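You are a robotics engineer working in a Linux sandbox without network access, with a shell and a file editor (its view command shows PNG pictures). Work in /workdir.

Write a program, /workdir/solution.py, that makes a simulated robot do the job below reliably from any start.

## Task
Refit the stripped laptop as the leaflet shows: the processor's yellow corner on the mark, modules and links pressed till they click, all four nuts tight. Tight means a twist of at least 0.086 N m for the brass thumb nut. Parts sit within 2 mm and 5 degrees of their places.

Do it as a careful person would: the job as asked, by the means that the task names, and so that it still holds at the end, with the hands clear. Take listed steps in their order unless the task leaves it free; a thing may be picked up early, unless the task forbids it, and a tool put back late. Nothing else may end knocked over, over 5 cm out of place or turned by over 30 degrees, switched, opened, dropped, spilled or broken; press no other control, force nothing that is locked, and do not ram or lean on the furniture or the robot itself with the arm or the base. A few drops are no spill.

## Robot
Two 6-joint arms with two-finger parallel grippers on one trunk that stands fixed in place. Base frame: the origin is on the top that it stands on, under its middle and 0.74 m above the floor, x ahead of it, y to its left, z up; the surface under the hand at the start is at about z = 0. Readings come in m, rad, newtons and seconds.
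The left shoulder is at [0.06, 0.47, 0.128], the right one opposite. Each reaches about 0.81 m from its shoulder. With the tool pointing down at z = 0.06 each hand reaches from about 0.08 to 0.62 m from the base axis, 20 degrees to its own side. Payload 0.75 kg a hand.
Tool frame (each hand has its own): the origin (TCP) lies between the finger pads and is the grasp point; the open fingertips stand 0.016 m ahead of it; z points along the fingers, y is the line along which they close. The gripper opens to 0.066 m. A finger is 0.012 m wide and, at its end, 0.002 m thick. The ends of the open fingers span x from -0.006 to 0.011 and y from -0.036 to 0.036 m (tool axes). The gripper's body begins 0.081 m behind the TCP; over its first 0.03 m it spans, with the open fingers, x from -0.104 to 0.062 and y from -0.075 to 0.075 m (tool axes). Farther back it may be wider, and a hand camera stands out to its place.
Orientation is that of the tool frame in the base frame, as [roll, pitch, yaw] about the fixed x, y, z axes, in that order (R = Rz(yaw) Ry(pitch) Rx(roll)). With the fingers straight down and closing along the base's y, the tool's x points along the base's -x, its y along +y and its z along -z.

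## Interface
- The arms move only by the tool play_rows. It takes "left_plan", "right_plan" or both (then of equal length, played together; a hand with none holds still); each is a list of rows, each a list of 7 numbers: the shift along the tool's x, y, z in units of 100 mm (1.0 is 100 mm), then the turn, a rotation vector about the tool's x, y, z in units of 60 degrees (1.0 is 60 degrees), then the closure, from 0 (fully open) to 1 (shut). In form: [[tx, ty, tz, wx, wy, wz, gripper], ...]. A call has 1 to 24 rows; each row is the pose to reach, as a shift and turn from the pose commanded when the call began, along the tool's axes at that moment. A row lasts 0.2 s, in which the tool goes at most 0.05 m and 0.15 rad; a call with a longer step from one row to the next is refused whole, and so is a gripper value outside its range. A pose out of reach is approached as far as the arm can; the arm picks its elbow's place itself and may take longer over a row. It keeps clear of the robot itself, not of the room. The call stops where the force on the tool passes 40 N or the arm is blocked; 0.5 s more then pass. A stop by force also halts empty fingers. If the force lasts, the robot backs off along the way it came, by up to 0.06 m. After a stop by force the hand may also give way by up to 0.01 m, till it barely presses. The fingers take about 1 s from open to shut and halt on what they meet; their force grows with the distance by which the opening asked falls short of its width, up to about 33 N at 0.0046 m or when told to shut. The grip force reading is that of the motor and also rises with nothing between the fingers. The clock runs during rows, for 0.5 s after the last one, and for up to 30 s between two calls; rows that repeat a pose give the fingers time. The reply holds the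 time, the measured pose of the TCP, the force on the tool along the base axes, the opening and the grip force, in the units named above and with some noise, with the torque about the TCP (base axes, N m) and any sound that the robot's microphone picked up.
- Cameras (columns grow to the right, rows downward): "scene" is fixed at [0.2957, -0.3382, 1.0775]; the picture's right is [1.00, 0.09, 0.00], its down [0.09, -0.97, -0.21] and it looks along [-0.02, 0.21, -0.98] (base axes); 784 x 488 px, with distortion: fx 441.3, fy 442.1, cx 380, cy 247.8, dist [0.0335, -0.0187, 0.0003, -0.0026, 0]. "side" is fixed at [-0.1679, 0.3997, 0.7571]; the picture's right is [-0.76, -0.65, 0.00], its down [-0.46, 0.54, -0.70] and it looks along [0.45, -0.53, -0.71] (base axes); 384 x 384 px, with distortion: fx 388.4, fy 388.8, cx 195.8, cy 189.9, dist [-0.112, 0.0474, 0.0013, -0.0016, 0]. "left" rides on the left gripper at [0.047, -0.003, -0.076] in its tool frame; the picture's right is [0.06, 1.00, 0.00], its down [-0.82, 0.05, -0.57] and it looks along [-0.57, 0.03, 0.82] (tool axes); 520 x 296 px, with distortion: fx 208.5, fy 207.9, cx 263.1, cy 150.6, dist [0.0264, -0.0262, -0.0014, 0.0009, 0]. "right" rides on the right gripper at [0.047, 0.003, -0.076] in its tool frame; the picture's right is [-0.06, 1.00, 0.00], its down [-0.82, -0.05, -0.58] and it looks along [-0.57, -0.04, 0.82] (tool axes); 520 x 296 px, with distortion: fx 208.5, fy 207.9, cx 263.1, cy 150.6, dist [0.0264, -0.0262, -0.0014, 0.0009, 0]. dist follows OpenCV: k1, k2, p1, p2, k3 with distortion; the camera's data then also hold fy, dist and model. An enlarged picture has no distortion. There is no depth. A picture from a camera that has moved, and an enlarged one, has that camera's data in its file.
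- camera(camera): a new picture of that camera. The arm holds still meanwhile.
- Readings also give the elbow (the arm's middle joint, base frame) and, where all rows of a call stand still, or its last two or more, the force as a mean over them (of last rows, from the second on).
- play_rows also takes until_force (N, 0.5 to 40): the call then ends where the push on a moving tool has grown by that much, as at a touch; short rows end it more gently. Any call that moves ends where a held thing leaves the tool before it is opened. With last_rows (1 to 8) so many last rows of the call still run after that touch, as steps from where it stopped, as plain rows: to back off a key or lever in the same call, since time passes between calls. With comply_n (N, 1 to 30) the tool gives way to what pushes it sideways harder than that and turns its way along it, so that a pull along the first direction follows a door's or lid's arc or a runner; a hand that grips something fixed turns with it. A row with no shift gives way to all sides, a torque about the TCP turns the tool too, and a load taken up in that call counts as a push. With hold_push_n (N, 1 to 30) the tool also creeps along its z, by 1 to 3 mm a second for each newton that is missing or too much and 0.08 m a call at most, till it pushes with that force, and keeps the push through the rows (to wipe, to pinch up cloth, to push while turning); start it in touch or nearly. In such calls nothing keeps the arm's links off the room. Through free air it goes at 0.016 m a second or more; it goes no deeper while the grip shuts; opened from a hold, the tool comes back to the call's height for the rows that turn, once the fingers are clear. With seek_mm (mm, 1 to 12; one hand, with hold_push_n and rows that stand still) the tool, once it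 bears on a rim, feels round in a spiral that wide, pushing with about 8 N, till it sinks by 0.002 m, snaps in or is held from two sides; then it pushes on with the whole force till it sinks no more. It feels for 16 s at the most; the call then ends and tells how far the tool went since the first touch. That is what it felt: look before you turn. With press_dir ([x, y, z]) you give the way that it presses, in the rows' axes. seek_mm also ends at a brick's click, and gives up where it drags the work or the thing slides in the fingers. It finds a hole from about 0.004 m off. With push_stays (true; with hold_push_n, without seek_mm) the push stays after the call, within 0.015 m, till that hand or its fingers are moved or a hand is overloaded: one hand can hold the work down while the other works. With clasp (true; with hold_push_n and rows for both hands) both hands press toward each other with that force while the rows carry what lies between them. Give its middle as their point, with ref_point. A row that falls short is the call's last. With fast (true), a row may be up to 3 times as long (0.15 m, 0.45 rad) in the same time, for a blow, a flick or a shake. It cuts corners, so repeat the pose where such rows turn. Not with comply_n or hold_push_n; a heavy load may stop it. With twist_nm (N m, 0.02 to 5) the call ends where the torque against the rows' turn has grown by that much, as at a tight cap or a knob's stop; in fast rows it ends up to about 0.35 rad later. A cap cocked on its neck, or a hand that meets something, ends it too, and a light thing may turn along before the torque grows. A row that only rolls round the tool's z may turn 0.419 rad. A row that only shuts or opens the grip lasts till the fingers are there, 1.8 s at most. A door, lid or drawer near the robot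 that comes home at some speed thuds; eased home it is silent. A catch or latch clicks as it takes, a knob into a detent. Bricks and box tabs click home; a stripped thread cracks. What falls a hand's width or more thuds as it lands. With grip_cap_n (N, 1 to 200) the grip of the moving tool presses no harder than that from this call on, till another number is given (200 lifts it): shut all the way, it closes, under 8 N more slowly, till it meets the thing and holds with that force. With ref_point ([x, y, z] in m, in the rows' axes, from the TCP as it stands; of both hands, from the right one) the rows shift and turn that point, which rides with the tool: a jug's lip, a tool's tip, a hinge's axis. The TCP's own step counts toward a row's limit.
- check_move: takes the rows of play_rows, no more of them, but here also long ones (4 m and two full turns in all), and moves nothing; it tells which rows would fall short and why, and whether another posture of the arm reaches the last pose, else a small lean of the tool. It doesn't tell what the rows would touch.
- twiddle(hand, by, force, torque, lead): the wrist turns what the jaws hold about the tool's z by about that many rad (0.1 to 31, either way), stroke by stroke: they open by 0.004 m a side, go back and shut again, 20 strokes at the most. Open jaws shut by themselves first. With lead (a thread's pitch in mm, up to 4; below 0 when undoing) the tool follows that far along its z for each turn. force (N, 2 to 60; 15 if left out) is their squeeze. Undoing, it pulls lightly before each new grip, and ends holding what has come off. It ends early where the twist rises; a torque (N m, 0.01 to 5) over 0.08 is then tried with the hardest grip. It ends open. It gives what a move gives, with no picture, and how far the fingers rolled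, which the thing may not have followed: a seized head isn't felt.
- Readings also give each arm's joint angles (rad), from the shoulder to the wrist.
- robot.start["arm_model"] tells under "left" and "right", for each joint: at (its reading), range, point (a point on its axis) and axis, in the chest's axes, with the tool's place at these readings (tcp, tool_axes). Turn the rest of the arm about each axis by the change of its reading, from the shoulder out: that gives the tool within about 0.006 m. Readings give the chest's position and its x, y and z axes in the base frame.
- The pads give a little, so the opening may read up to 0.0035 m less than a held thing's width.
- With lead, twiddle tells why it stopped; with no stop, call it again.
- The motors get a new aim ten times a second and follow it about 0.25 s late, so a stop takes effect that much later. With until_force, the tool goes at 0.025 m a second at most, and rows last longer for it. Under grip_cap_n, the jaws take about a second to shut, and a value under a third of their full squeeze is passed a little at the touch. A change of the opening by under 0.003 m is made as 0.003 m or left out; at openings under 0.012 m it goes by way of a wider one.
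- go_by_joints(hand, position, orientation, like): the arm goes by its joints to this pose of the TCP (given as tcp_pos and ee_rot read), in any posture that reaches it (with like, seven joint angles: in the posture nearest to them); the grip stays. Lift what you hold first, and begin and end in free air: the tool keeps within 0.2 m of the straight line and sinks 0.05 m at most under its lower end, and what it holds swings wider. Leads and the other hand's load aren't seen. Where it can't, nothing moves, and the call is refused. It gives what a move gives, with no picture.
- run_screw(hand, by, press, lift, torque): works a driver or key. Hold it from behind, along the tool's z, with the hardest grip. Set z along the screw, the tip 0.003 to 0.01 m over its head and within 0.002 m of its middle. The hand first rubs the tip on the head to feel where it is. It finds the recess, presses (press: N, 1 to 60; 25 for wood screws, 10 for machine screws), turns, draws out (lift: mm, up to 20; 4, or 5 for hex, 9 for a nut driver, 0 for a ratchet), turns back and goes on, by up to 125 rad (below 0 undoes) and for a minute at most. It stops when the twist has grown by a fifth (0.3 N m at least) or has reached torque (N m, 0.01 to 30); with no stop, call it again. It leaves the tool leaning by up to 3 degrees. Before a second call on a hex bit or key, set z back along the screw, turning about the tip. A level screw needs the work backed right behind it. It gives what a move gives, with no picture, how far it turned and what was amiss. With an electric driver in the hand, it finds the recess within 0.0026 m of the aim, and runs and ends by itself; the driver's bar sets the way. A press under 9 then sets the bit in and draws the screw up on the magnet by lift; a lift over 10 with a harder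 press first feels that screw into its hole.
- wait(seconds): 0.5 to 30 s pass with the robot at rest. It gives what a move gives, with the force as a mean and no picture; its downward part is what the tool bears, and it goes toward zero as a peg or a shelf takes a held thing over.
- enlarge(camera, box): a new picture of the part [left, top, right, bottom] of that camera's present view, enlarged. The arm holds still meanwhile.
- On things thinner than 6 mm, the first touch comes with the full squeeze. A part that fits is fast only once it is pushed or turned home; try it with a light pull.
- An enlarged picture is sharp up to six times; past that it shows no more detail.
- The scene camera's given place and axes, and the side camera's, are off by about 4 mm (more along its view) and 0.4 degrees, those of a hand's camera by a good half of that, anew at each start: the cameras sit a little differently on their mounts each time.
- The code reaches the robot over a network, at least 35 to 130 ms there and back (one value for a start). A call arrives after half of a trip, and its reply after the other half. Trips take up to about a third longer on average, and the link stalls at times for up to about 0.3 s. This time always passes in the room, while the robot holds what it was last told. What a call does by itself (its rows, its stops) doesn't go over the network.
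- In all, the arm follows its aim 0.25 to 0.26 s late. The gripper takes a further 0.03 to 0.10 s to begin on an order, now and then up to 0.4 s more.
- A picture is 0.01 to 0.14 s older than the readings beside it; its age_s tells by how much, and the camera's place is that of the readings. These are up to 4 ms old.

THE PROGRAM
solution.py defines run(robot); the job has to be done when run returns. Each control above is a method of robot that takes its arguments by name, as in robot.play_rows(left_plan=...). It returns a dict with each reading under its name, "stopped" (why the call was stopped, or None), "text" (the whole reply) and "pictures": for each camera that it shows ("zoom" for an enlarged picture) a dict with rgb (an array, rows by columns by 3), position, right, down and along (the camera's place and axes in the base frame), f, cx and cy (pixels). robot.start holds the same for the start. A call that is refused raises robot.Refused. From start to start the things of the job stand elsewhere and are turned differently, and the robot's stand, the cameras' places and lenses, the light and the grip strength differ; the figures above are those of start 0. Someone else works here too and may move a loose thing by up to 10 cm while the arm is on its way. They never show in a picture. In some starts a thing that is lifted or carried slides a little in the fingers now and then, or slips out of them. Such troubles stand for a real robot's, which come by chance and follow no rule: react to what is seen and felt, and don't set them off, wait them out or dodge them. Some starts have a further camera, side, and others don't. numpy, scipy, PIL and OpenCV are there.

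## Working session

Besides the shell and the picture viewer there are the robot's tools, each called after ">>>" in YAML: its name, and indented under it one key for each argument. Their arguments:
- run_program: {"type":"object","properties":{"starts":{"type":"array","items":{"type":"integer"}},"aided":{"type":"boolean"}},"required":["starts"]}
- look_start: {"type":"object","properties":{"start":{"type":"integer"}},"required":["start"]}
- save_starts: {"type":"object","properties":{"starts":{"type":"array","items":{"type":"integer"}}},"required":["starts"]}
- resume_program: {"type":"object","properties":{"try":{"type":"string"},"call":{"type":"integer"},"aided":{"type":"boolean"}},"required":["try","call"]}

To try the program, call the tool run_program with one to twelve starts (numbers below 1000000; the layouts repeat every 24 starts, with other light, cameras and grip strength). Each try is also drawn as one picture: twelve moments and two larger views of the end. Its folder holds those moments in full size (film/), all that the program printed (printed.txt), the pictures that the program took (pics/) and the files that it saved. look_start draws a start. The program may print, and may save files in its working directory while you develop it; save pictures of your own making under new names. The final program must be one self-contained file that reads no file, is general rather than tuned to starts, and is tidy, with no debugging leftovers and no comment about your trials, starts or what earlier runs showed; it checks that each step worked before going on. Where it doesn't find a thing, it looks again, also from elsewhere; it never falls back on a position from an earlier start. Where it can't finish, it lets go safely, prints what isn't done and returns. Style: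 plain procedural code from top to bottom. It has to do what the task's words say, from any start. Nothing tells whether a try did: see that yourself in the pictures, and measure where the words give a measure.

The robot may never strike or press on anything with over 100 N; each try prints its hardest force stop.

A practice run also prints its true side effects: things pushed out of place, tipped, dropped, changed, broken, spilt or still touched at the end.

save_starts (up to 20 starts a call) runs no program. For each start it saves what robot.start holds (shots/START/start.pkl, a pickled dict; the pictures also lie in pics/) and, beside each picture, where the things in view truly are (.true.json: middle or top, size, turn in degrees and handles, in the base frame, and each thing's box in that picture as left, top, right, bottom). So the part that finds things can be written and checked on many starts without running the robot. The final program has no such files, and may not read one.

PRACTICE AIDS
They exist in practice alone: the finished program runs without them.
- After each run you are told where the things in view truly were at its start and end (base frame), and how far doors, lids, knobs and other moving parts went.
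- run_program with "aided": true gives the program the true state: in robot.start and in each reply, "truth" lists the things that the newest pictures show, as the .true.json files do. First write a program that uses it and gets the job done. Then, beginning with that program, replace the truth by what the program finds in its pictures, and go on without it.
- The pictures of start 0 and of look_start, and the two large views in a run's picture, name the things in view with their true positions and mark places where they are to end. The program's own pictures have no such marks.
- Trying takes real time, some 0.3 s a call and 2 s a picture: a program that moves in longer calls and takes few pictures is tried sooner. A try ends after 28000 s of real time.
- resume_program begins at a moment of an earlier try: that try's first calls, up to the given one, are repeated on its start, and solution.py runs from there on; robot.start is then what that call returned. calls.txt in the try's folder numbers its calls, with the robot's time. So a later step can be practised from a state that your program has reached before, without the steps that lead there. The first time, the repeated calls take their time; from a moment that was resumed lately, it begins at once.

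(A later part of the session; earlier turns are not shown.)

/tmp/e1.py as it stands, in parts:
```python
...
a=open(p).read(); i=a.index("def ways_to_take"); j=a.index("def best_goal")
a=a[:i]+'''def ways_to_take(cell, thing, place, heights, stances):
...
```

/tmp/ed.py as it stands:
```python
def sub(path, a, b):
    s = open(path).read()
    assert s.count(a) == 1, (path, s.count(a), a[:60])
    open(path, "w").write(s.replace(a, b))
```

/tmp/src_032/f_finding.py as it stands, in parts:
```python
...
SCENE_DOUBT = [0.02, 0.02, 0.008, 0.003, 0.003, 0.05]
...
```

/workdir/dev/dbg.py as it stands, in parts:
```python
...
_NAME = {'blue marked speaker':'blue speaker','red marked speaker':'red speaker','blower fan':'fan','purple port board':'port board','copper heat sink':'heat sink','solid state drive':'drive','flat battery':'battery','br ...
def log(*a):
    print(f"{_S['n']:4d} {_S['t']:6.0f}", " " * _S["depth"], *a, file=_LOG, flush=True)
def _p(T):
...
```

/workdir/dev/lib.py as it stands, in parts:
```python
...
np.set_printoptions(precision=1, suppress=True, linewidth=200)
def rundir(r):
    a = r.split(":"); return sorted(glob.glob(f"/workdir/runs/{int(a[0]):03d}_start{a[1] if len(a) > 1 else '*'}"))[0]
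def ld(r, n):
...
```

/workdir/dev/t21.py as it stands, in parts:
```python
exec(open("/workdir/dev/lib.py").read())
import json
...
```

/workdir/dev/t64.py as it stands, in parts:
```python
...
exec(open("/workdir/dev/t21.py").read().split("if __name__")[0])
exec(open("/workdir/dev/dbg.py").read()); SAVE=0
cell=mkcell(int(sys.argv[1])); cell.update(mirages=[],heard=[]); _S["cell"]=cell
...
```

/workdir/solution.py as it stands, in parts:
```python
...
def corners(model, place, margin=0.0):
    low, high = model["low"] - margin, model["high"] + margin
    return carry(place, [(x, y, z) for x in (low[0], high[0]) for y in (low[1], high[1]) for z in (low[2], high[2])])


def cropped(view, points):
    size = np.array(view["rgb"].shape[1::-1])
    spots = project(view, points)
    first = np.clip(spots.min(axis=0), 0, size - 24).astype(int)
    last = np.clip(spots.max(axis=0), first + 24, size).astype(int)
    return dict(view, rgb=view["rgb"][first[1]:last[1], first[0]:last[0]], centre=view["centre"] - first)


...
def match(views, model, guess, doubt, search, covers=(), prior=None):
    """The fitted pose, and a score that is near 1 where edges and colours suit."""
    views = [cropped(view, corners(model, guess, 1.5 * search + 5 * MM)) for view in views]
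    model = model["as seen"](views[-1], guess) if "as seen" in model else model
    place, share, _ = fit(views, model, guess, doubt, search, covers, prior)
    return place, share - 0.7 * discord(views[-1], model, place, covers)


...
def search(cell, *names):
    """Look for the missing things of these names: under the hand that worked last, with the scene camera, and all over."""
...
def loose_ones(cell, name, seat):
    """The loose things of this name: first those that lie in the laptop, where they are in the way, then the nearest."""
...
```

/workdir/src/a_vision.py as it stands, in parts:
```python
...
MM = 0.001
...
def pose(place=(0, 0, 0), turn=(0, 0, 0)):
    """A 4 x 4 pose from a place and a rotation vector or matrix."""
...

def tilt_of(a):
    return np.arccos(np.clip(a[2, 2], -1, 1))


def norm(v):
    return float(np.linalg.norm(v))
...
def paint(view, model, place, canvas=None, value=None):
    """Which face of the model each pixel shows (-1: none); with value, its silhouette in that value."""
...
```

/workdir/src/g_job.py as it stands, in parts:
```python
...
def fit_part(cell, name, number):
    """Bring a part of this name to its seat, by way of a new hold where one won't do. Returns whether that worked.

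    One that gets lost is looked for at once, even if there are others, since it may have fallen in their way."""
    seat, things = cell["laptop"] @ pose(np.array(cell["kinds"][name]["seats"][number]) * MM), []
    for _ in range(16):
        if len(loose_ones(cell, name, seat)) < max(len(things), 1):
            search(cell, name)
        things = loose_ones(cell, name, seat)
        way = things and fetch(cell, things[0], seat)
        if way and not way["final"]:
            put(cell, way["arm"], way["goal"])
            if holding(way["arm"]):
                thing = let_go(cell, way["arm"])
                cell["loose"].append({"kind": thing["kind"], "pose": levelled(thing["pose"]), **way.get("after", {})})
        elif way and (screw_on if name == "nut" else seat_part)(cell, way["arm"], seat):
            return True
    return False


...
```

```bash
cd /workdir; F='opening|travel|learn|park|match other|steer|check_move'; for s in 52 54 68; do echo "## $s"; awk '/=====/{f=1} f' runs/033_start$s/log.txt | grep -v -E "$F" | cut -c1-230 | head -48; done; echo "## 56";  awk '/=====/{f=1} f' runs/033_start56/log.txt | grep -v -E "$F|survey" | cut -c1-230 | head -70
```

```text
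## 52
  69    112  ===== blue speaker 0
  71    112   plan blue speaker [-316.2 -145.1 6.7 h-171.7 t8.0] left lean 0 cost 0.2 final True open 50 hold [-0.  -2.4 20. ] goal [-138.0 -76.0 17.0 h0.0 t0.0] 0s
  78    123    recognise bluespeaker [-317.6 -145.1 5.1 h-172.3 t7.7] s0.79 d [ 1.4  0.1 -1.5][-0.  -1.4 -0.6] d032_rbluespeaker
  78    123   spot -> True
  79    123   plan blue speaker [-317.6 -145.1 5.1 h-172.3 t7.7] left lean 0 cost 0.0 final True open 50 hold [-0.  -2.4 20. ] goal [-138.0 -76.0 17.0 h0.0 t0.0] 0s
  82    127    match bluespeaker [-317.5 -145.1 5.2 h-172.3 t8.0] s0.78 d [-0.   0.   0.1][-0.3  0.2 -0. ] d033_bluespeaker
  92    136     lower 1 off [-0.5 -0.4  0. ] rot [0.4 0.2 0.1] F [-0.6 -0.2  1.3]
  93    137    grip -> True
  94    139   take -> True
 101    150    match bluespeaker [-138.3 -75.8 41.9 h-0.6 t0.2] s0.54 d [0.  0.  0.1][-0.  -0.1 -0.3] d035_bluespeaker
 112    159    lower 6 off [ 0.4 -0.3  0.7] rot [-0.5  0.2  0. ] F [-1.1  3.2  8.5]
 112    159   put -> True
 120    166    match bluespeaker [-137.9 -75.8 17.5 h0.0 t0.6] s0.63 d [0.1 0.2 0.5][-0.6  0.2  0. ] d037_bluespeaker
 120    166    match bluespeaker [-137.9 -75.7 17.5 h0.0 t0.6] s0.63 d [-0.3 -0.1 -0.2][-0.7  0.6  0.1] d038_bluespeaker
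 120    166   inspect -> [0.3 0.5 0.  0.6]
 120    166   settle True None
 120    166  RESULT blue speaker 0 True [-137.9 -75.8 17.5 h0.0 t0.6] truth [233.  93.  23.] z[0.017, 0.029] yaw -90.0 tilt 0
 120    166  ===== red speaker 0
 121    166   plan red speaker [140.9 -280.3 -2.3 h173.7 t0.1] right lean 35 cost 4.0 final False open 50 hold [ -0.  -15.8  18.7] goal [35.0 -70.0 17.0 h135.0 t0.0] 2s
 129    182    recognise redspeaker [141.8 -280.3 -0.3 h173.5 t0.5] s0.65 d [-0.8 -0.1  1.9][-0.4 -0.1 -0.3] d039_rredspeaker
 129    182   spot -> True
 130    182   plan red speaker [141.8 -280.3 -0.3 h173.5 t0.5] right lean 35 cost 3.8 final False open 50 hold [ -0.  -15.8  18.7] goal [35.0 -70.0 17.0 h135.0 t0.0] 2s
 133    187    match redspeaker [141.7 -280.5 -0.1 h173.5 t0.9] s0.68 d [0.1 0.2 0.3][-0.4 -0.2  0.1] d040_redspeaker
 142    195     lower 1 off [-0.6 -0.   0.2] rot [ 0.   0.  -0.3] F [-0.1  0.7  1.4]
 143    197    grip -> True
 144    199   take -> True
 150    204    match redspeaker [35.7 -67.7 32.2 h134.9 t0.7] s0.59 d [-0.1  0.1 -0.2][-0.5  0.5 -0. ] d042_redspeaker
 157    210    lower 2 off [0.5 0.9 1.3] rot [-0.4  0.5  0.4] F [ 1.  -1.2  6.6]
 157    210   put -> True
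 161    214   plan red speaker [34.0 -69.5 18.4 h134.4 t0.0] right lean 10 cost 0.1 final True open 50 hold [-0.  -3.1 20.2] goal [138.0 -76.0 17.0 h0.0 t0.0] 0s
 166    219    recognise redspeaker [34.1 -69.2 17.2 h134.4 t0.1] s0.79 d [ 0.1 -0.2 -1.1][-0.1  0.  -0. ] d043_rredspeaker
 166    219   spot -> True
 167    219   plan red speaker [34.1 -69.2 17.2 h134.4 t0.1] right lean 0 cost 0.0 final True open 50 hold [-0.  -2.4 20. ] goal [138.0 -76.0 17.0 h0.0 t0.0] 0s
 170    223    match redspeaker [34.0 -68.8 17.1 h134.4 t0.6] s0.70 d [ 0.4 -0.2 -0.2][-0.4 -0.2  0. ] d044_redspeaker
 180    232     lower 1 off [-0.5  0.3  0.7] rot [ 0.1  0.3 -0.1] F [0.1 0.8 1.9]
 181    233    grip -> True
 182    235   take -> True
 189    246    match redspeaker [138.0 -75.0 41.2 h-0.4 t0.6] s0.60 d [-0.   0.2  0. ][-0.4  0.1 -0.1] d046_redspeaker
 204    258    lower 5 off [0.2 0.5 0.6] rot [-0.1 -0.3 -0.2] F [-1.2 -1.7  8.2]
 204    258   put -> True
 212    266    match redspeaker [137.8 -75.7 17.5 h0.2 t1.0] s0.59 d [-0.2  0.3  0.5][-0.8 -0.7  0.2] d048_redspeaker
 212    266    match redspeaker [137.8 -75.7 17.5 h0.2 t1.2] s0.60 d [ 0.3  0.1 -0.1][-0.6 -0.7 -0. ] d049_redspeaker
 212    266   inspect -> [0.4 0.5 0.2 1.2]
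 212    266   settle True None
 212    266  RESULT red speaker 0 True [137.8 -75.7 17.5 h0.2 t1.2] truth [ 234. -174.   23.] z[0.017, 0.029] yaw -90.0 tilt 0
 212    266  put_back -> None
 215    274  put_back -> None
 217    276  END
## 54
 145    193  ===== red link 0
 146    193   plan red link [363.6 -86.0 2.8 h-69.5 t0.1] right lean 28 cost 2.1 final True open 41 hold [-6.   0.  19.9] goal [0.0 -29.0 22.6 h0.0 t0.0] 0s
 151    198    recognise redlink [363.2 -86.7 6.9 h-69.1 t0.2] s0.68 d [ 0.5 -0.6  4.1][ 0.  -0.1  0.5] d046_rredlink
 151    198   spot -> True
 152    198   plan red link [363.2 -86.7 6.9 h-69.1 t0.2] right lean 28 cost 1.0 final True open 41 hold [-6.   0.  17.9] goal [0.0 -29.0 22.6 h0.0 t0.0] 0s
 155    201    match redlink [363.3 -86.6 7.6 h-69.4 t0.5] s0.64 d [-0.1  0.1  0.7][-0.3 -0.2 -0.3] d047_redlink
 164    210     lower 1 off [-0.8 -0.  -0.3] rot [-0.2  0.1  0.2] F [2.8 0.5 4.1]
 165    211    grip -> True
 166    213   take -> True
 172    219    match redlink [0.3 -29.0 41.5 h0.2 t0.8] s0.66 d [0.2 0.2 0.9][ 0.8 -0.1  0. ] d049_redlink
 180    225    lower 3 off [0.4 0.2 0.6] rot [-0.1  0.  -0.1] F [-0.9 -0.3  6.8]
 180    225   put -> True
 188    233    match redlink [-0.0 -29.1 23.3 h-0.2 t1.0] s0.77 d [-0.  -0.1  0.7][-0.7 -0.8 -0.2] d051_redlink
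 188    233    match redlink [-0.0 -29.1 23.3 h-0.2 t1.0] s0.77 d [ 0.2 -0.5  0.1][-0.6 -0.8 -0.3] d052_redlink
 188    233   inspect -> [0.1 0.7 0.2 1. ]
 200    245   lower 2 off [0.7 1.1 1.3] rot [ 0.  -0.1  0. ] F [-0.6 -0.9  8. ]
 211    253   lower 2 off [0.7 0.5 1. ] rot [ 0.4 -0.1  0.1] F [ 0.2  1.  12.6]
 212    254   push 4 None off [0.8 0.5 0.9] rot [ 0.3 -0.3  0.1] F [ 0.4 -1.2 14. ] []
 213    255     REPLY play_rows None {'heard': 'snap'}
 213    255   push 4 None off [ 0.5 -0.2  0.1] rot [ 0.3 -0.3  0.1] F [-0.4 -1.1 14.2] ['snap']
 220    262    match redlink [-0.6 -28.8 21.8 h-0.2 t1.3] s0.74 d [-0.6  0.2 -0.8][ 0.  -1.3 -0.2] d056_redlink
 220    262    match redlink [-0.6 -28.8 21.8 h-0.2 t1.3] s0.74 d [-0.5  0.3 -1.5][ 0.6 -0.5  0. ] d057_redlink
 220    262   inspect -> [ 0.6 -0.8  0.2  1.3]
 220    262   settle True None
 220    262  RESULT red link 0 True [-0.6 -28.8 21.8 h-0.2 t1.3] truth [276. -91.  27.] z[0.023, 0.031] yaw -90.0 tilt 0
 220    262  put_back -> None
 222    267  put_back -> None
 224    268  END
## 68
  88    120  ===== red link 0
  89    120   plan red link [249.7 232.5 -2.9 h73.2 t0.1] right lean 20 cost 1.1 final True open 41 hold [-3.9  0.  20.1] goal [0.0 -29.0 22.6 h0.0 t0.0] 0s
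  94    131    recognise redlink [249.4 231.5 0.9 h73.2 t0.0] s0.68 d [-1.1  0.   3.8][ 0.1 -0.  -0. ] d036_rredlink
  94    131   spot -> True
  95    131   plan red link [249.4 231.5 0.9 h73.2 t0.0] right lean 20 cost 0.5 final True open 41 hold [-3.9  0.  18.5] goal [0.0 -29.0 22.6 h0.0 t0.0] 0s
  98    134    match redlink [249.5 231.5 0.3 h73.1 t1.0] s0.65 d [ 0.1 -0.1 -0.7][-0.4 -0.9 -0.1] d037_redlink
 108    142     lower 1 off [-0.3 -0.4 -0.4] rot [ 0.1 -0.2 -0. ] F [-1.2  0.   1. ]
 109    144    grip -> True
 110    145   take -> True
 116    151    match redlink [-2.4 -26.3 47.3 h-0.0 t1.4] s0.59 d [ 0.   0.3 -0.3][1.1 0.1 0.1] d039_redlink
 128    160    lower 4 off [-0.2 -0.5  0.5] rot [-0.   0.2 -0.1] F [1.1 1.  7.3]
 128    160   put -> True
 136    168    match redlink [-0.2 -28.9 23.2 h-0.0 t0.1] s0.70 d [-0.2  0.1  0.6][-0.1 -0.1 -0. ] d041_redlink
 136    168    match redlink [-0.2 -28.9 23.2 h-0.0 t0.2] s0.70 d [-0.7  0.4  0.1][-0.   0.  -0.1] d042_redlink
 136    168   inspect -> [0.2 0.6 0.  0.1]
 151    181   lower 2 off [-0.2  0.3  1.2] rot [-0.1 -0.  -0.1] F [ 0.4  0.7 11.9]
 152    182   push 4 None off [-0.2  0.5  1.1] rot [ 0.  -0.3 -0. ] F [ 0.1  0.7 15.7] []
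 153    183     REPLY play_rows None {'heard': 'snap'}
 153    183   push 4 None off [-0.8  0.3  0.2] rot [ 0.  -0.1 -0. ] F [-1.7 -1.6 17.3] ['snap']
 160    189    match redlink [-0.3 -28.6 21.8 h-0.0 t1.4] s0.72 d [-0.3  0.4 -0.8][ 0.2 -1.4 -0. ] d045_redlink
 160    189    match redlink [-0.3 -28.6 21.9 h-0.0 t1.4] s0.72 d [-0.1  0.2 -1.3][ 0.3 -1.2  0. ] d046_redlink
 160    189   inspect -> [ 0.5 -0.8  0.   1.4]
 160    189   settle True None
 160    189  RESULT red link 0 True [-0.3 -28.6 21.8 h-0.0 t1.4] truth [276. -41.  27.] z[0.023, 0.031] yaw -90.0 tilt 0
 160    189  put_back -> None
 162    194  put_back -> None
 164    195  END
## 56
  71    109  ===== blue speaker 0
  72    109   plan blue speaker [-222.0 -15.7 7.8 h0.2 t0.2] left lean -48 cost 5.0 final False open 50 hold [ 0.   7.5 20.3] goal [35.0 -70.0 17.0 h45.0 t0.0] 1s
  80    125    recognise bluespeaker [-221.8 -16.8 7.7 h0.1 t1.5] s0.55 d [ 0.2 -1.1 -0.1][-1.7  0.1 -0.1] d032_rbluespeaker
  80    125   spot -> True
  81    125   plan blue speaker [-221.8 -16.8 7.7 h0.1 t1.5] left lean -48 cost 4.6 final False open 50 hold [ 0.   7.5 20.3] goal [35.0 -70.0 17.0 h45.0 t0.0] 1s
  85    131    match bluespeaker [-221.5 -17.0 7.8 h0.3 t1.6] s0.44 d [ 0.3 -0.2  0.1][-0.1 -0.3  0.2] d033_bluespeaker
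 101    144     lower 1 off [0.2 0.2 0.8] rot [ 0.  -0.1 -0.2] F [-1.8  1.2  1. ]
 102    146    grip -> True
 103    147   take -> True
 109    152    match bluespeaker [32.7 -65.1 34.7 h45.2 t0.8] s0.43 d [0.  0.2 0.2][0.  0.  0.1] d035_bluespeaker
 109    152    match bluespeaker [32.5 -64.8 34.8 h45.1 t0.9] s0.43 d [0.  0.6 0.3][0.1 0.  0.1] d036_bluespeaker
 118    159    lower 3 off [-0.1 -1.6  1. ] rot [-0.3 -0.5  0. ] F [0.9 1.6 6. ]
 118    159   put -> True
 122    163   plan blue speaker [36.7 -70.2 17.9 h45.2 t0.0] right lean 0 cost 0.3 final True open 50 hold [ 0.   2.4 20. ] goal [-138.0 -76.0 17.0 h0.0 t0.0] 0s
 129    175    recognise bluespeaker [36.6 -66.9 17.5 h44.7 t0.4] s0.70 d [ 2.2  2.3 -0.4][-0.4 -0.1 -0.5] d037_rbluespeaker
 129    175   spot -> True
 130    175   plan blue speaker [36.6 -66.9 17.5 h44.7 t0.4] right lean 0 cost 0.1 final True open 50 hold [ 0.   2.4 20. ] goal [-138.0 -76.0 17.0 h0.0 t0.0] 0s
 133    179    match bluespeaker [36.8 -67.0 17.6 h44.7 t1.1] s0.62 d [ 0.1 -0.1  0.1][-0.7  0.1 -0. ] d038_bluespeaker
 141    185     lower 0 off [-0.1 -1.  -0.1] rot [ 0.1  0.4 -0.1] F [-0.2 -2.   0.5]
 142    187    grip -> True
 143    188   take -> True
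 149    193    match bluespeaker [-138.9 -76.8 39.1 h0.1 t0.5] s0.58 d [-0.1 -0.2  0. ][-0.2  0.3 -0. ] d040_bluespeaker
 159    200    lower 6 off [0.4 0.8 0.5] rot [ 0.1 -0.1 -0.1] F [-0.6  1.1  8.2]
 159    200   put -> True
 167    208    match bluespeaker [-138.5 -75.6 16.4 h-0.0 t0.9] s0.69 d [-0.5  0.4 -0.6][-0.9  0.2 -0. ] d042_bluespeaker
 167    208    match bluespeaker [-138.5 -75.6 16.4 h-0.0 t0.9] s0.70 d [ 0.3 -0.  -1.1][-0.9  0.3 -0.2] d043_bluespeaker
 167    208   inspect -> [ 0.7 -0.6  0.   0.9]
 167    208   settle True None
 167    208  RESULT blue speaker 0 True [-138.5 -75.6 16.4 h-0.0 t0.9] truth [233.  43.  23.] z[0.017, 0.029] yaw -90.0 tilt 0
 167    208  ===== red speaker 0
 167    208   plan red speaker [225.4 -13.4 5.5 h1.7 t0.3] None 0s
 266    346        adopt redspeaker [222.1 -15.1 7.3 h0.2 t0.1] [0.75]
 266    346   search -> True 32s
 266    346   plan red speaker [222.1 -15.1 7.3 h0.2 t0.1] None 0s
 460    653       adopt redspeaker [221.0 -15.7 8.3 h-0.0 t0.2] [0.78]
 460    653   search -> True 84s
 460    653   plan red speaker [221.0 -15.7 8.3 h-0.0 t0.2] None 0s
 651    979   search -> False 103s
 669    993        adopt redspeaker [225.6 -13.1 5.2 h1.8 t0.3] [0.56]
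 669    993   search -> True 13s
 669    993   plan red speaker [225.6 -13.1 5.2 h1.8 t0.3] None 0s
 799   1216        adopt redspeaker [222.2 -15.3 7.4 h0.2 t0.1] [0.74]
 799   1216   search -> True 69s
 799   1216   plan red speaker [222.2 -15.3 7.4 h0.2 t0.1] None 0s
 993   1541       adopt redspeaker [221.1 -15.6 8.2 h0.1 t0.2] [0.78]
 993   1541   search -> True 100s
 993   1541   plan red speaker [221.1 -15.6 8.2 h0.1 t0.2] None 0s
1184   1871   search -> False 106s
1202   1884        adopt redspeaker [225.6 -13.1 5.2 h1.8 t0.3] [0.56]
1202   1884   search -> True 10s
1202   1884   plan red speaker [225.6 -13.1 5.2 h1.8 t0.3] None 0s
1332   2121        adopt redspeaker [222.5 -15.0 7.3 h0.2 t0.1] [0.74]
1332   2121   search -> True 86s
1332   2121   plan red speaker [222.5 -15.0 7.3 h0.2 t0.1] None 1s
1526   2463       adopt redspeaker [221.1 -15.5 8.3 h0.0 t0.2] [0.79]
1526   2463   search -> True 118s
1526   2463   plan red speaker [221.1 -15.5 8.3 h0.0 t0.2] None 0s
1717   2782   search -> False 94s
1735   2797        adopt redspeaker [225.6 -13.1 5.1 h1.8 t0.3] [0.56]
1735   2797   search -> True 15s
1735   2797   plan red speaker [225.6 -13.1 5.1 h1.8 t0.3] None 0s
1865   3037        adopt redspeaker [222.5 -15.7 7.5 h0.2 t0.1] [0.74]
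1865   3037   search -> True 83s
1865   3037   plan red speaker [222.5 -15.7 7.5 h0.2 t0.1] None 0s
2058   3376       adopt redspeaker [221.2 -15.9 8.3 h0.0 t0.2] [0.76]
2058   3376   search -> True 117s
2058   3376   plan red speaker [221.2 -15.9 8.3 h0.0 t0.2] None 0s
2249   3711       adopt redspeaker [-171.5 175.6 7.7 h-101.6 t22.0] [0.42]
2249   3711   search -> True 111s
2249   3711   plan red speaker [-171.5 175.6 7.7 h-101.6 t22.0] None 0s
```

```bash
cd /workdir && for r in 029 031 033; do for d in runs/${r}_*; do f=$(ls $d/d001* 2>/dev/null | head -1); echo "$d first $(date -u -r $f +%H:%M:%S) last $(date -u -r $d/log.txt +%H:%M:%S) $(tail -1 $d/log.txt)"; done; done
```

```text
runs/029_start40 first 05:59:03 last 07:06:16 2184   2672  END
runs/029_start41 first 05:58:28 last 07:06:42 2292   3014  END
runs/029_start42 first 05:57:59 last 06:57:46 1764   2307  END
runs/029_start43 first 05:59:04 last 06:57:53 1666   2354  END
runs/029_start44 first 05:58:27 last 07:12:50 2480   3137  END
runs/029_start47 first 05:58:57 last 07:16:03 2671   3290  END
runs/029_start48 first 05:57:59 last 07:38:21 3384   5220  END
runs/029_start49 first 05:58:26 last 06:59:59 1845   2508  END
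runs/029_start50 first 05:58:29 last 06:59:30 1825   2343  END
runs/029_start57 first 05:58:52 last 07:04:14 2136   2623  END
runs/029_start58 first 05:57:58 last 07:05:48 1892   2559  END
runs/029_start70 first 05:57:56 last 07:00:06 1882   2463  END
runs/031_start51 first 08:00:05 last 09:06:41 2081   2711  END
runs/031_start52 first 07:58:59 last 08:52:17 1786   2529  END
runs/031_start53 first 08:00:38 last 09:08:26 2132   2828  END
runs/031_start54 first 08:00:43 last 09:11:58 2562   3196  END
runs/031_start55 first 07:59:15 last 09:05:26 1920   2519  END
runs/031_start56 first 07:59:15 last 09:02:39 2018   2492  END
runs/031_start59 first 07:59:51 last 09:02:14 2071   2565  END
runs/031_start60 first 08:00:44 last 08:58:24 1872   2304  END
runs/031_start61 first 07:59:55 last 09:01:02 2039   2481  END
runs/031_start62 first 08:00:42 last 09:02:17 1925   2506  END
runs/031_start63 first 07:59:03 last 09:04:13 2006   2622  END
runs/031_start68 first 07:59:51 last 09:44:57 4638   5699  END
runs/033_start52 first 10:01:14 last 10:07:35  217    276  END
runs/033_start54 first 10:01:19 last 10:07:30  224    268  END
runs/033_start56 first 10:01:16 last 11:39:02 2253   3718  END
runs/033_start68 first 10:01:16 last 10:06:10  164    195  END
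```

```bash
cd /workdir && for d in runs/02[4-9]_* runs/031_*; do [ -f $d/log.txt ] || continue; n=$(grep -c "left the tool" $d/log.txt); [ $n -gt 0 ] && echo "$d $n: $(awk '/=====/{p=$4" "$5} /left the tool/{printf "%s; ", p}' $d/log.txt)"; done; ls runs | awk -F_ '{print $1}' | uniq -c | tail -12
```

```text
runs/024_start3 2: drive 1; drive 1; 
runs/025_start2 1: heat sink; 
runs/027_start28 3: drive 0; drive 0; drive 0; 
runs/027_start31 2: processor 0; processor 0; 
runs/027_start32 6: memory module; memory module; memory module; memory module; memory module; memory module; 
runs/027_start35 3: memory module; memory module; nut 2; 
runs/027_start39 1: heat sink; 
runs/027_start46 2: battery 0; battery 0; 
runs/029_start47 2: battery 0; battery 0; 
runs/029_start48 2: radio card; radio card; 
runs/029_start70 2: memory module; memory module; 
runs/031_start51 1: memory module; 
runs/031_start53 2: memory module; memory module; 
runs/031_start61 2: heat sink; heat sink; 
      4 022
      6 023
      4 024
      8 025
      1 026
     12 027
      5 028
     12 029
      2 030
     12 031
      1 032
      4 033
```

```bash
cd /workdir && for d in runs/02[5-9]_* runs/031_*; do [ -f $d/log.txt ] || continue; n=$(grep -c -E "thud" $d/log.txt); [ $n -gt 0 ] && echo "$d thud $n"; done; grep -h "left the tool" runs/02[4-9]_*/log.txt runs/031_*/log.txt | cut -c1-260 | head; grep -h -B3 -A3 "put -> False" runs/029_start48/log.txt | cut -c1-200 | head -30
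```

```text
1109   1506       REPLY play_rows stopped in row 9 (right hand): the held thing left the tool; the commanded pose is now the measured one {'stopped in row 9 (right hand)': 'the held thing left the tool; the commanded pose is now the measured one'}
1109   1506    travel stopped in row 9 (right hand): the held thing left the tool; the commanded pose is now the measured one off [ 132.1 -144.2   12.8] rot [ 4.   4.5 -0.7] F [ 1.2  1.1 -0.1]
 343    417      REPLY play_rows stopped in row 5 (right hand): the held thing left the tool; the commanded pose is now the measured one {'stopped in row 5 (right hand)': 'the held thing left the tool; the commanded pose is now the measured one'}
 956   1237     REPLY play_rows stopped in row 6 (right hand): the held thing left the tool; the commanded pose is now the measured one {'stopped in row 6 (right hand)': 'the held thing left the tool; the commanded pose is now the measured one'}
 983   1265      REPLY play_rows stopped in row 6 (right hand): the held thing left the tool; the commanded pose is now the measured one {'stopped in row 6 (right hand)': 'the held thing left the tool; the commanded pose is now the measured one'}
 983   1265    travel stopped in row 6 (right hand): the held thing left the tool; the commanded pose is now the measured one off [ 159.4 -266.7   16.3] rot [-0.  -4.6 -0.3] F [-0.6 -0.1 -0.6]
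 491    482      REPLY play_rows stopped in row 8 (right hand): the held thing left the tool; the commanded pose is now the measured one {'stopped in row 8 (right hand)': 'the held thing left the tool; the commanded pose is now the measured one'}
 491    482    travel stopped in row 8 (right hand): the held thing left the tool; the commanded pose is now the measured one off [-1.7  0.6  9.6] rot [-0.1  0.1 -0.4] F [-1.6 -1.1 -0.5]
1104   1500      REPLY play_rows stopped in row 8 (left hand): the held thing left the tool; the commanded pose is now the measured one {'stopped in row 8 (left hand)': 'the held thing left the tool; the commanded pose is now the measured one'}
1104   1500    travel stopped in row 8 (left hand): the held thing left the tool; the commanded pose is now the measured one off [-0.7 -1.4 11.5] rot [-0.3  0.  -0. ] F [ 1.6 -2.   0.7]
 262    298    match redspeaker [136.3 -76.1 42.6 h-0.0 t0.5] s0.61 d [-0.1 -0.1  0. ][-0.5  0.1 -0. ] d070_redspeaker
 269    305    steer True 7 off [-0.1  0.8 -0.3] rot [0.  0.1 0.3] F [0.5 0.1 0.9]
 271    306    lower 2 off [0.6 1.3 8.5] rot [0.2 0.3 0.2] F [-1.  -2.2  9.8]
 271    306   put -> False
 273    309   opening 45.9 -> 45.9 grip 0.1
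 275    312    opening 66.0 -> 65.9 grip 0.1
 276    312    learn right True share 0.77 tip moved [-0.1 -0.2 -0.2][0. 0. 0.] d071_learn
--
 384    394    match redspeaker [136.5 -77.7 43.2 h-0.2 t0.4] s0.55 d [-0. -0. -0.][-0. -0. -0.] d091_redspeaker
 389    398    steer True 5 off [0.8 0.3 1. ] rot [-0.1 -0.1  0.1] F [0.6 1.3 1.6]
 391    400    lower 2 off [ 0.1 -0.3  8.6] rot [-0. -0.  0.] F [-1.8 -3.2 11.2]
 391    400   put -> False
 393    402   opening 46.1 -> 45.9 grip 0.0
 395    406    opening 66.0 -> 65.9 grip 0.0
 396    406    learn right True share 0.82 tip moved [-0.2  0.3 -0.1][0. 0. 0.] d092_learn
--
1213   1530   take -> True
1214   1534      REPLY play_rows stopped in row 15 (left hand): the held thing left the tool; the commanded pose is now the measured one {'stopped in row 15 (left hand)': 'the held thing left the tool
1214   1534    travel stopped in row 15 (left hand): the held thing left the tool; the commanded pose is now the measured one off [24.7 72.1 21.7] rot [-5.9 -8.  33.5] F [ 0.5 -1.1  0.3]
1214   1534   put -> False
1216   1539     park left
1218   1544    travel None off [ 1.5 -2.1  0.4] rot [ 0.1 -0.  -0. ] F [ 3.7 -6.8  1.2]
1219   1546    opening 66.0 -> 65.9 grip 0.1
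```

```bash
cd /workdir && cat > /tmp/e2.py <<'E'
exec(open("/tmp/ed.py").read())
p="/workdir/src/g_job.py"
sub(p,'''    seat, things = cell["laptop"] @ pose(np.array(cell["kinds"][name]["seats"][number]) * MM), []
    for _ in range(16):
        if len(loose_ones(cell, name, seat)) < max(len(things), 1):
            search(cell, name)
''','''    seat, things, searches = cell["laptop"] @ pose(np.array(cell["kinds"][name]["seats"][number]) * MM), [], 0
    for _ in range(20):
        if len(loose_ones(cell, name, seat)) < max(len(things), 1) and searches < 8:
            search(cell, name)
            searches += 1
''')
p="/workdir/src/a_vision.py"
s=open(p).read()
s='''"""Refit the laptop as its leaflet shows.

Parts are found by fitting their outlines to the cameras' pictures; the same fit on the laptop tells each arm's errors.
Each part is taken, checked in the fingers, laid on its seat, pressed or screwed home, and looked at once more."""
'''+s
open(p,"w").write(s)
E
python /tmp/e2.py; ./mk.sh src/[a-y]_*.py; python - <<'E'
import ast,re
s=open('/workdir/solution.py').read(); t=ast.parse(s)
names=[n.name for n in t.body if isinstance(n,ast.FunctionDef)]
for n in t.body:
    if isinstance(n,ast.Assign):
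        names+=[x.id for tt in n.targets for x in ast.walk(tt) if isinstance(x,ast.Name)]
print([n for n in names if len(re.findall(r'\b'+n+r'\b',s))<2])
print(max(len(l) for l in s.splitlines()), sum(len(l)>130 for l in s.splitlines()), len(s.splitlines()))
for f in [n for n in ast.walk(t) if isinstance(n,ast.FunctionDef)]:
    used={x.id for x in ast.walk(f) if isinstance(x,ast.Name) and isinstance(x.ctx,ast.Load)}
    un=[a.arg for a in f.args.args if a.arg not in used]+[x.id for x in ast.walk(f) if isinstance(x,ast.Name) and isinstance(x.ctx,ast.Store) and x.id not in used and x.id!='_']
    if un: print(f.name,un)
E
python -m pyflakes solution.py 2>&1 | head; awk 'length>130' solution.py
```

```text
['tilt_of']
139 5 1704
python3.13: No module named pyflakes
    place, score = max((match([view], cell["bench"], cell["laptop"], SCENE_DOUBT, reach) for reach in (0.004, 0.012)), key=by_score)
    return any((own & (model["colours"][paint(patch, model, at)] @ [1, 0, -1] > 60)).sum() > 0.3 * own.sum() for model, at in known)
                    place, score = max([(at, rating - 0.2 * (at[2, 3] < rest[2, 3] - 6 * MM)) for at, rating in found], key=by_score)
                    cell["sightings"].append(({"kind": kind, "pose": place, "patch": cropped(view, corners(kind["model"], place))}, score))
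    cell["prisms"] += [(outline + [u, v], foot + height, top + height, colour) for outline, foot, top, colour in thing["kind"]["prisms"]]
```

```bash
cd /workdir && cat > /tmp/e3.py <<'E'
exec(open("/tmp/ed.py").read())
t='''def tilt_of(a):
    return np.arccos(np.clip(a[2, 2], -1, 1))


'''
sub("/workdir/src/a_vision.py",t,"")
sub("/workdir/dev/dbg.py","def log(*a):",t.strip()+"\ndef log(*a):")
sub("/workdir/dev/lib.py","def rundir(r):",t.strip()+"\ndef rundir(r):")
p="/workdir/src/f_finding.py"
sub(p,'''    place, score = max((match([view], cell["bench"], cell["laptop"], SCENE_DOUBT, reach) for reach in (0.004, 0.012)), key=by_score)
''','''    found = [match([view], cell["bench"], cell["laptop"], SCENE_DOUBT, reach) for reach in (0.004, 0.012)]
    place, score = max(found, key=by_score)
''')
sub(p,'''    return any((own & (model["colours"][paint(patch, model, at)] @ [1, 0, -1] > 60)).sum() > 0.3 * own.sum() for model, at in known)
''','''    warm = [model["colours"][paint(patch, model, at)] @ [1, 0, -1] > 60 for model, at in known]
    return any((own & each).sum() > 0.3 * own.sum() for each in warm)
''')
sub(p,'''                    place, score = max([(at, rating - 0.2 * (at[2, 3] < rest[2, 3] - 6 * MM)) for at, rating in found], key=by_score)
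''','''                    found = [(at, rating - 0.2 * (at[2, 3] < rest[2, 3] - 6 * MM)) for at, rating in found]
                    place, score = max(found, key=by_score)
''')
sub(p,'''                    cell["sightings"].append(({"kind": kind, "pose": place, "patch": cropped(view, corners(kind["model"], place))}, score))
''','''                    patch = cropped(view, corners(kind["model"], place))
                    cell["sightings"].append(({"kind": kind, "pose": place, "patch": patch}, score))
''')
sub("/workdir/src/g_job.py",'''    cell["prisms"] += [(outline + [u, v], foot + height, top + height, colour) for outline, foot, top, colour in thing["kind"]["prisms"]]
''','''    for outline, foot, top, colour in thing["kind"]["prisms"]:
        cell["prisms"].append((outline + [u, v], foot + height, top + height, colour))
''')
E
python /tmp/e3.py; ./mk.sh src/[a-y]_*.py; python -m py_compile solution.py && python dev/t21.py 2 20 6 && cat dev/t53.py | head -30; cp -r src /tmp/src_034
```

```text
2 5s nutn:L0(4.1)L28(0.4)R0(0.1)
20 5s nutn:L10(2.7)R0(0.1)
6 9s blues:L28(2.1) nutn:L10(2.7)R0(0.1) radic:L10(2.8)R10(0.1) redl:R35(2.0)
exec(open("/workdir/dev/t21.py").read().split("if __name__")[0])
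for r in sys.argv[1:]:
    cell=cellof(r,sorted(int(f.split("cell")[1][:-4]) for f in glob.glob(rundir(r)+"/cell*.pkl"))[0])
    n=int(sorted(glob.glob(rundir(r)+"/d*survey.pkl"))[0].split("/d")[-1][:3]); v=ld(r,n)["view"]
    st=int(r.split(":")[1])%24; ref=mkcell(st)
    cell["kinds"]=K; cell["loose"]=[]; cell["mirages"]=[]; cell["fitted"]=[]
    cell["sightings"]=[]
    t=time.time(); survey(cell,v,carry(cell["laptop"], [0, 0.015, 0.009]), (0.32, 0.53),4); SC={t['pose'].tobytes():s for t,s in cell['sightings']}; out=[f'{time.time()-t:.0f}s']
    for t in cell["loose"]:
        L=inverse(cell["laptop"])@t["pose"]; d=min([norm((inverse(ref["laptop"])@o["pose"]-L)[:2,3]) for o in ref["loose"] if o["kind"]["name"]==t["kind"]["name"]]+[9])
        out.append(("T" if t["kind"]["toppled"] else "")+t["kind"]["name"][:4]+f"{SC[t['pose'].tobytes()]:.2f}"+(f"!!({L[0,3]/MM:.0f},{L[1,3]/MM:.0f})" if d>0.02 and not t['kind']['round'] else ""))
    print(r,len(out)-1,*out,flush=True)
    print("     others:",*[("T" if t["kind"]["toppled"] else "")+t["kind"]["name"][:5]+f"{s:.2f}@"+next((o["kind"]["name"][:5] for o in cell["loose"] if overlap(t,o)),str((gap(cell["laptop"],t["pose"])[:2]/MM).round())) for t,s in sorted(cell["sightings"],key=by_score)[::-1] if s>0.35 and t['kind']['name']=='nut' and not looks_like_brass(cell,t) and not any(t is o for o in cell["loose"])],flush=True)
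```

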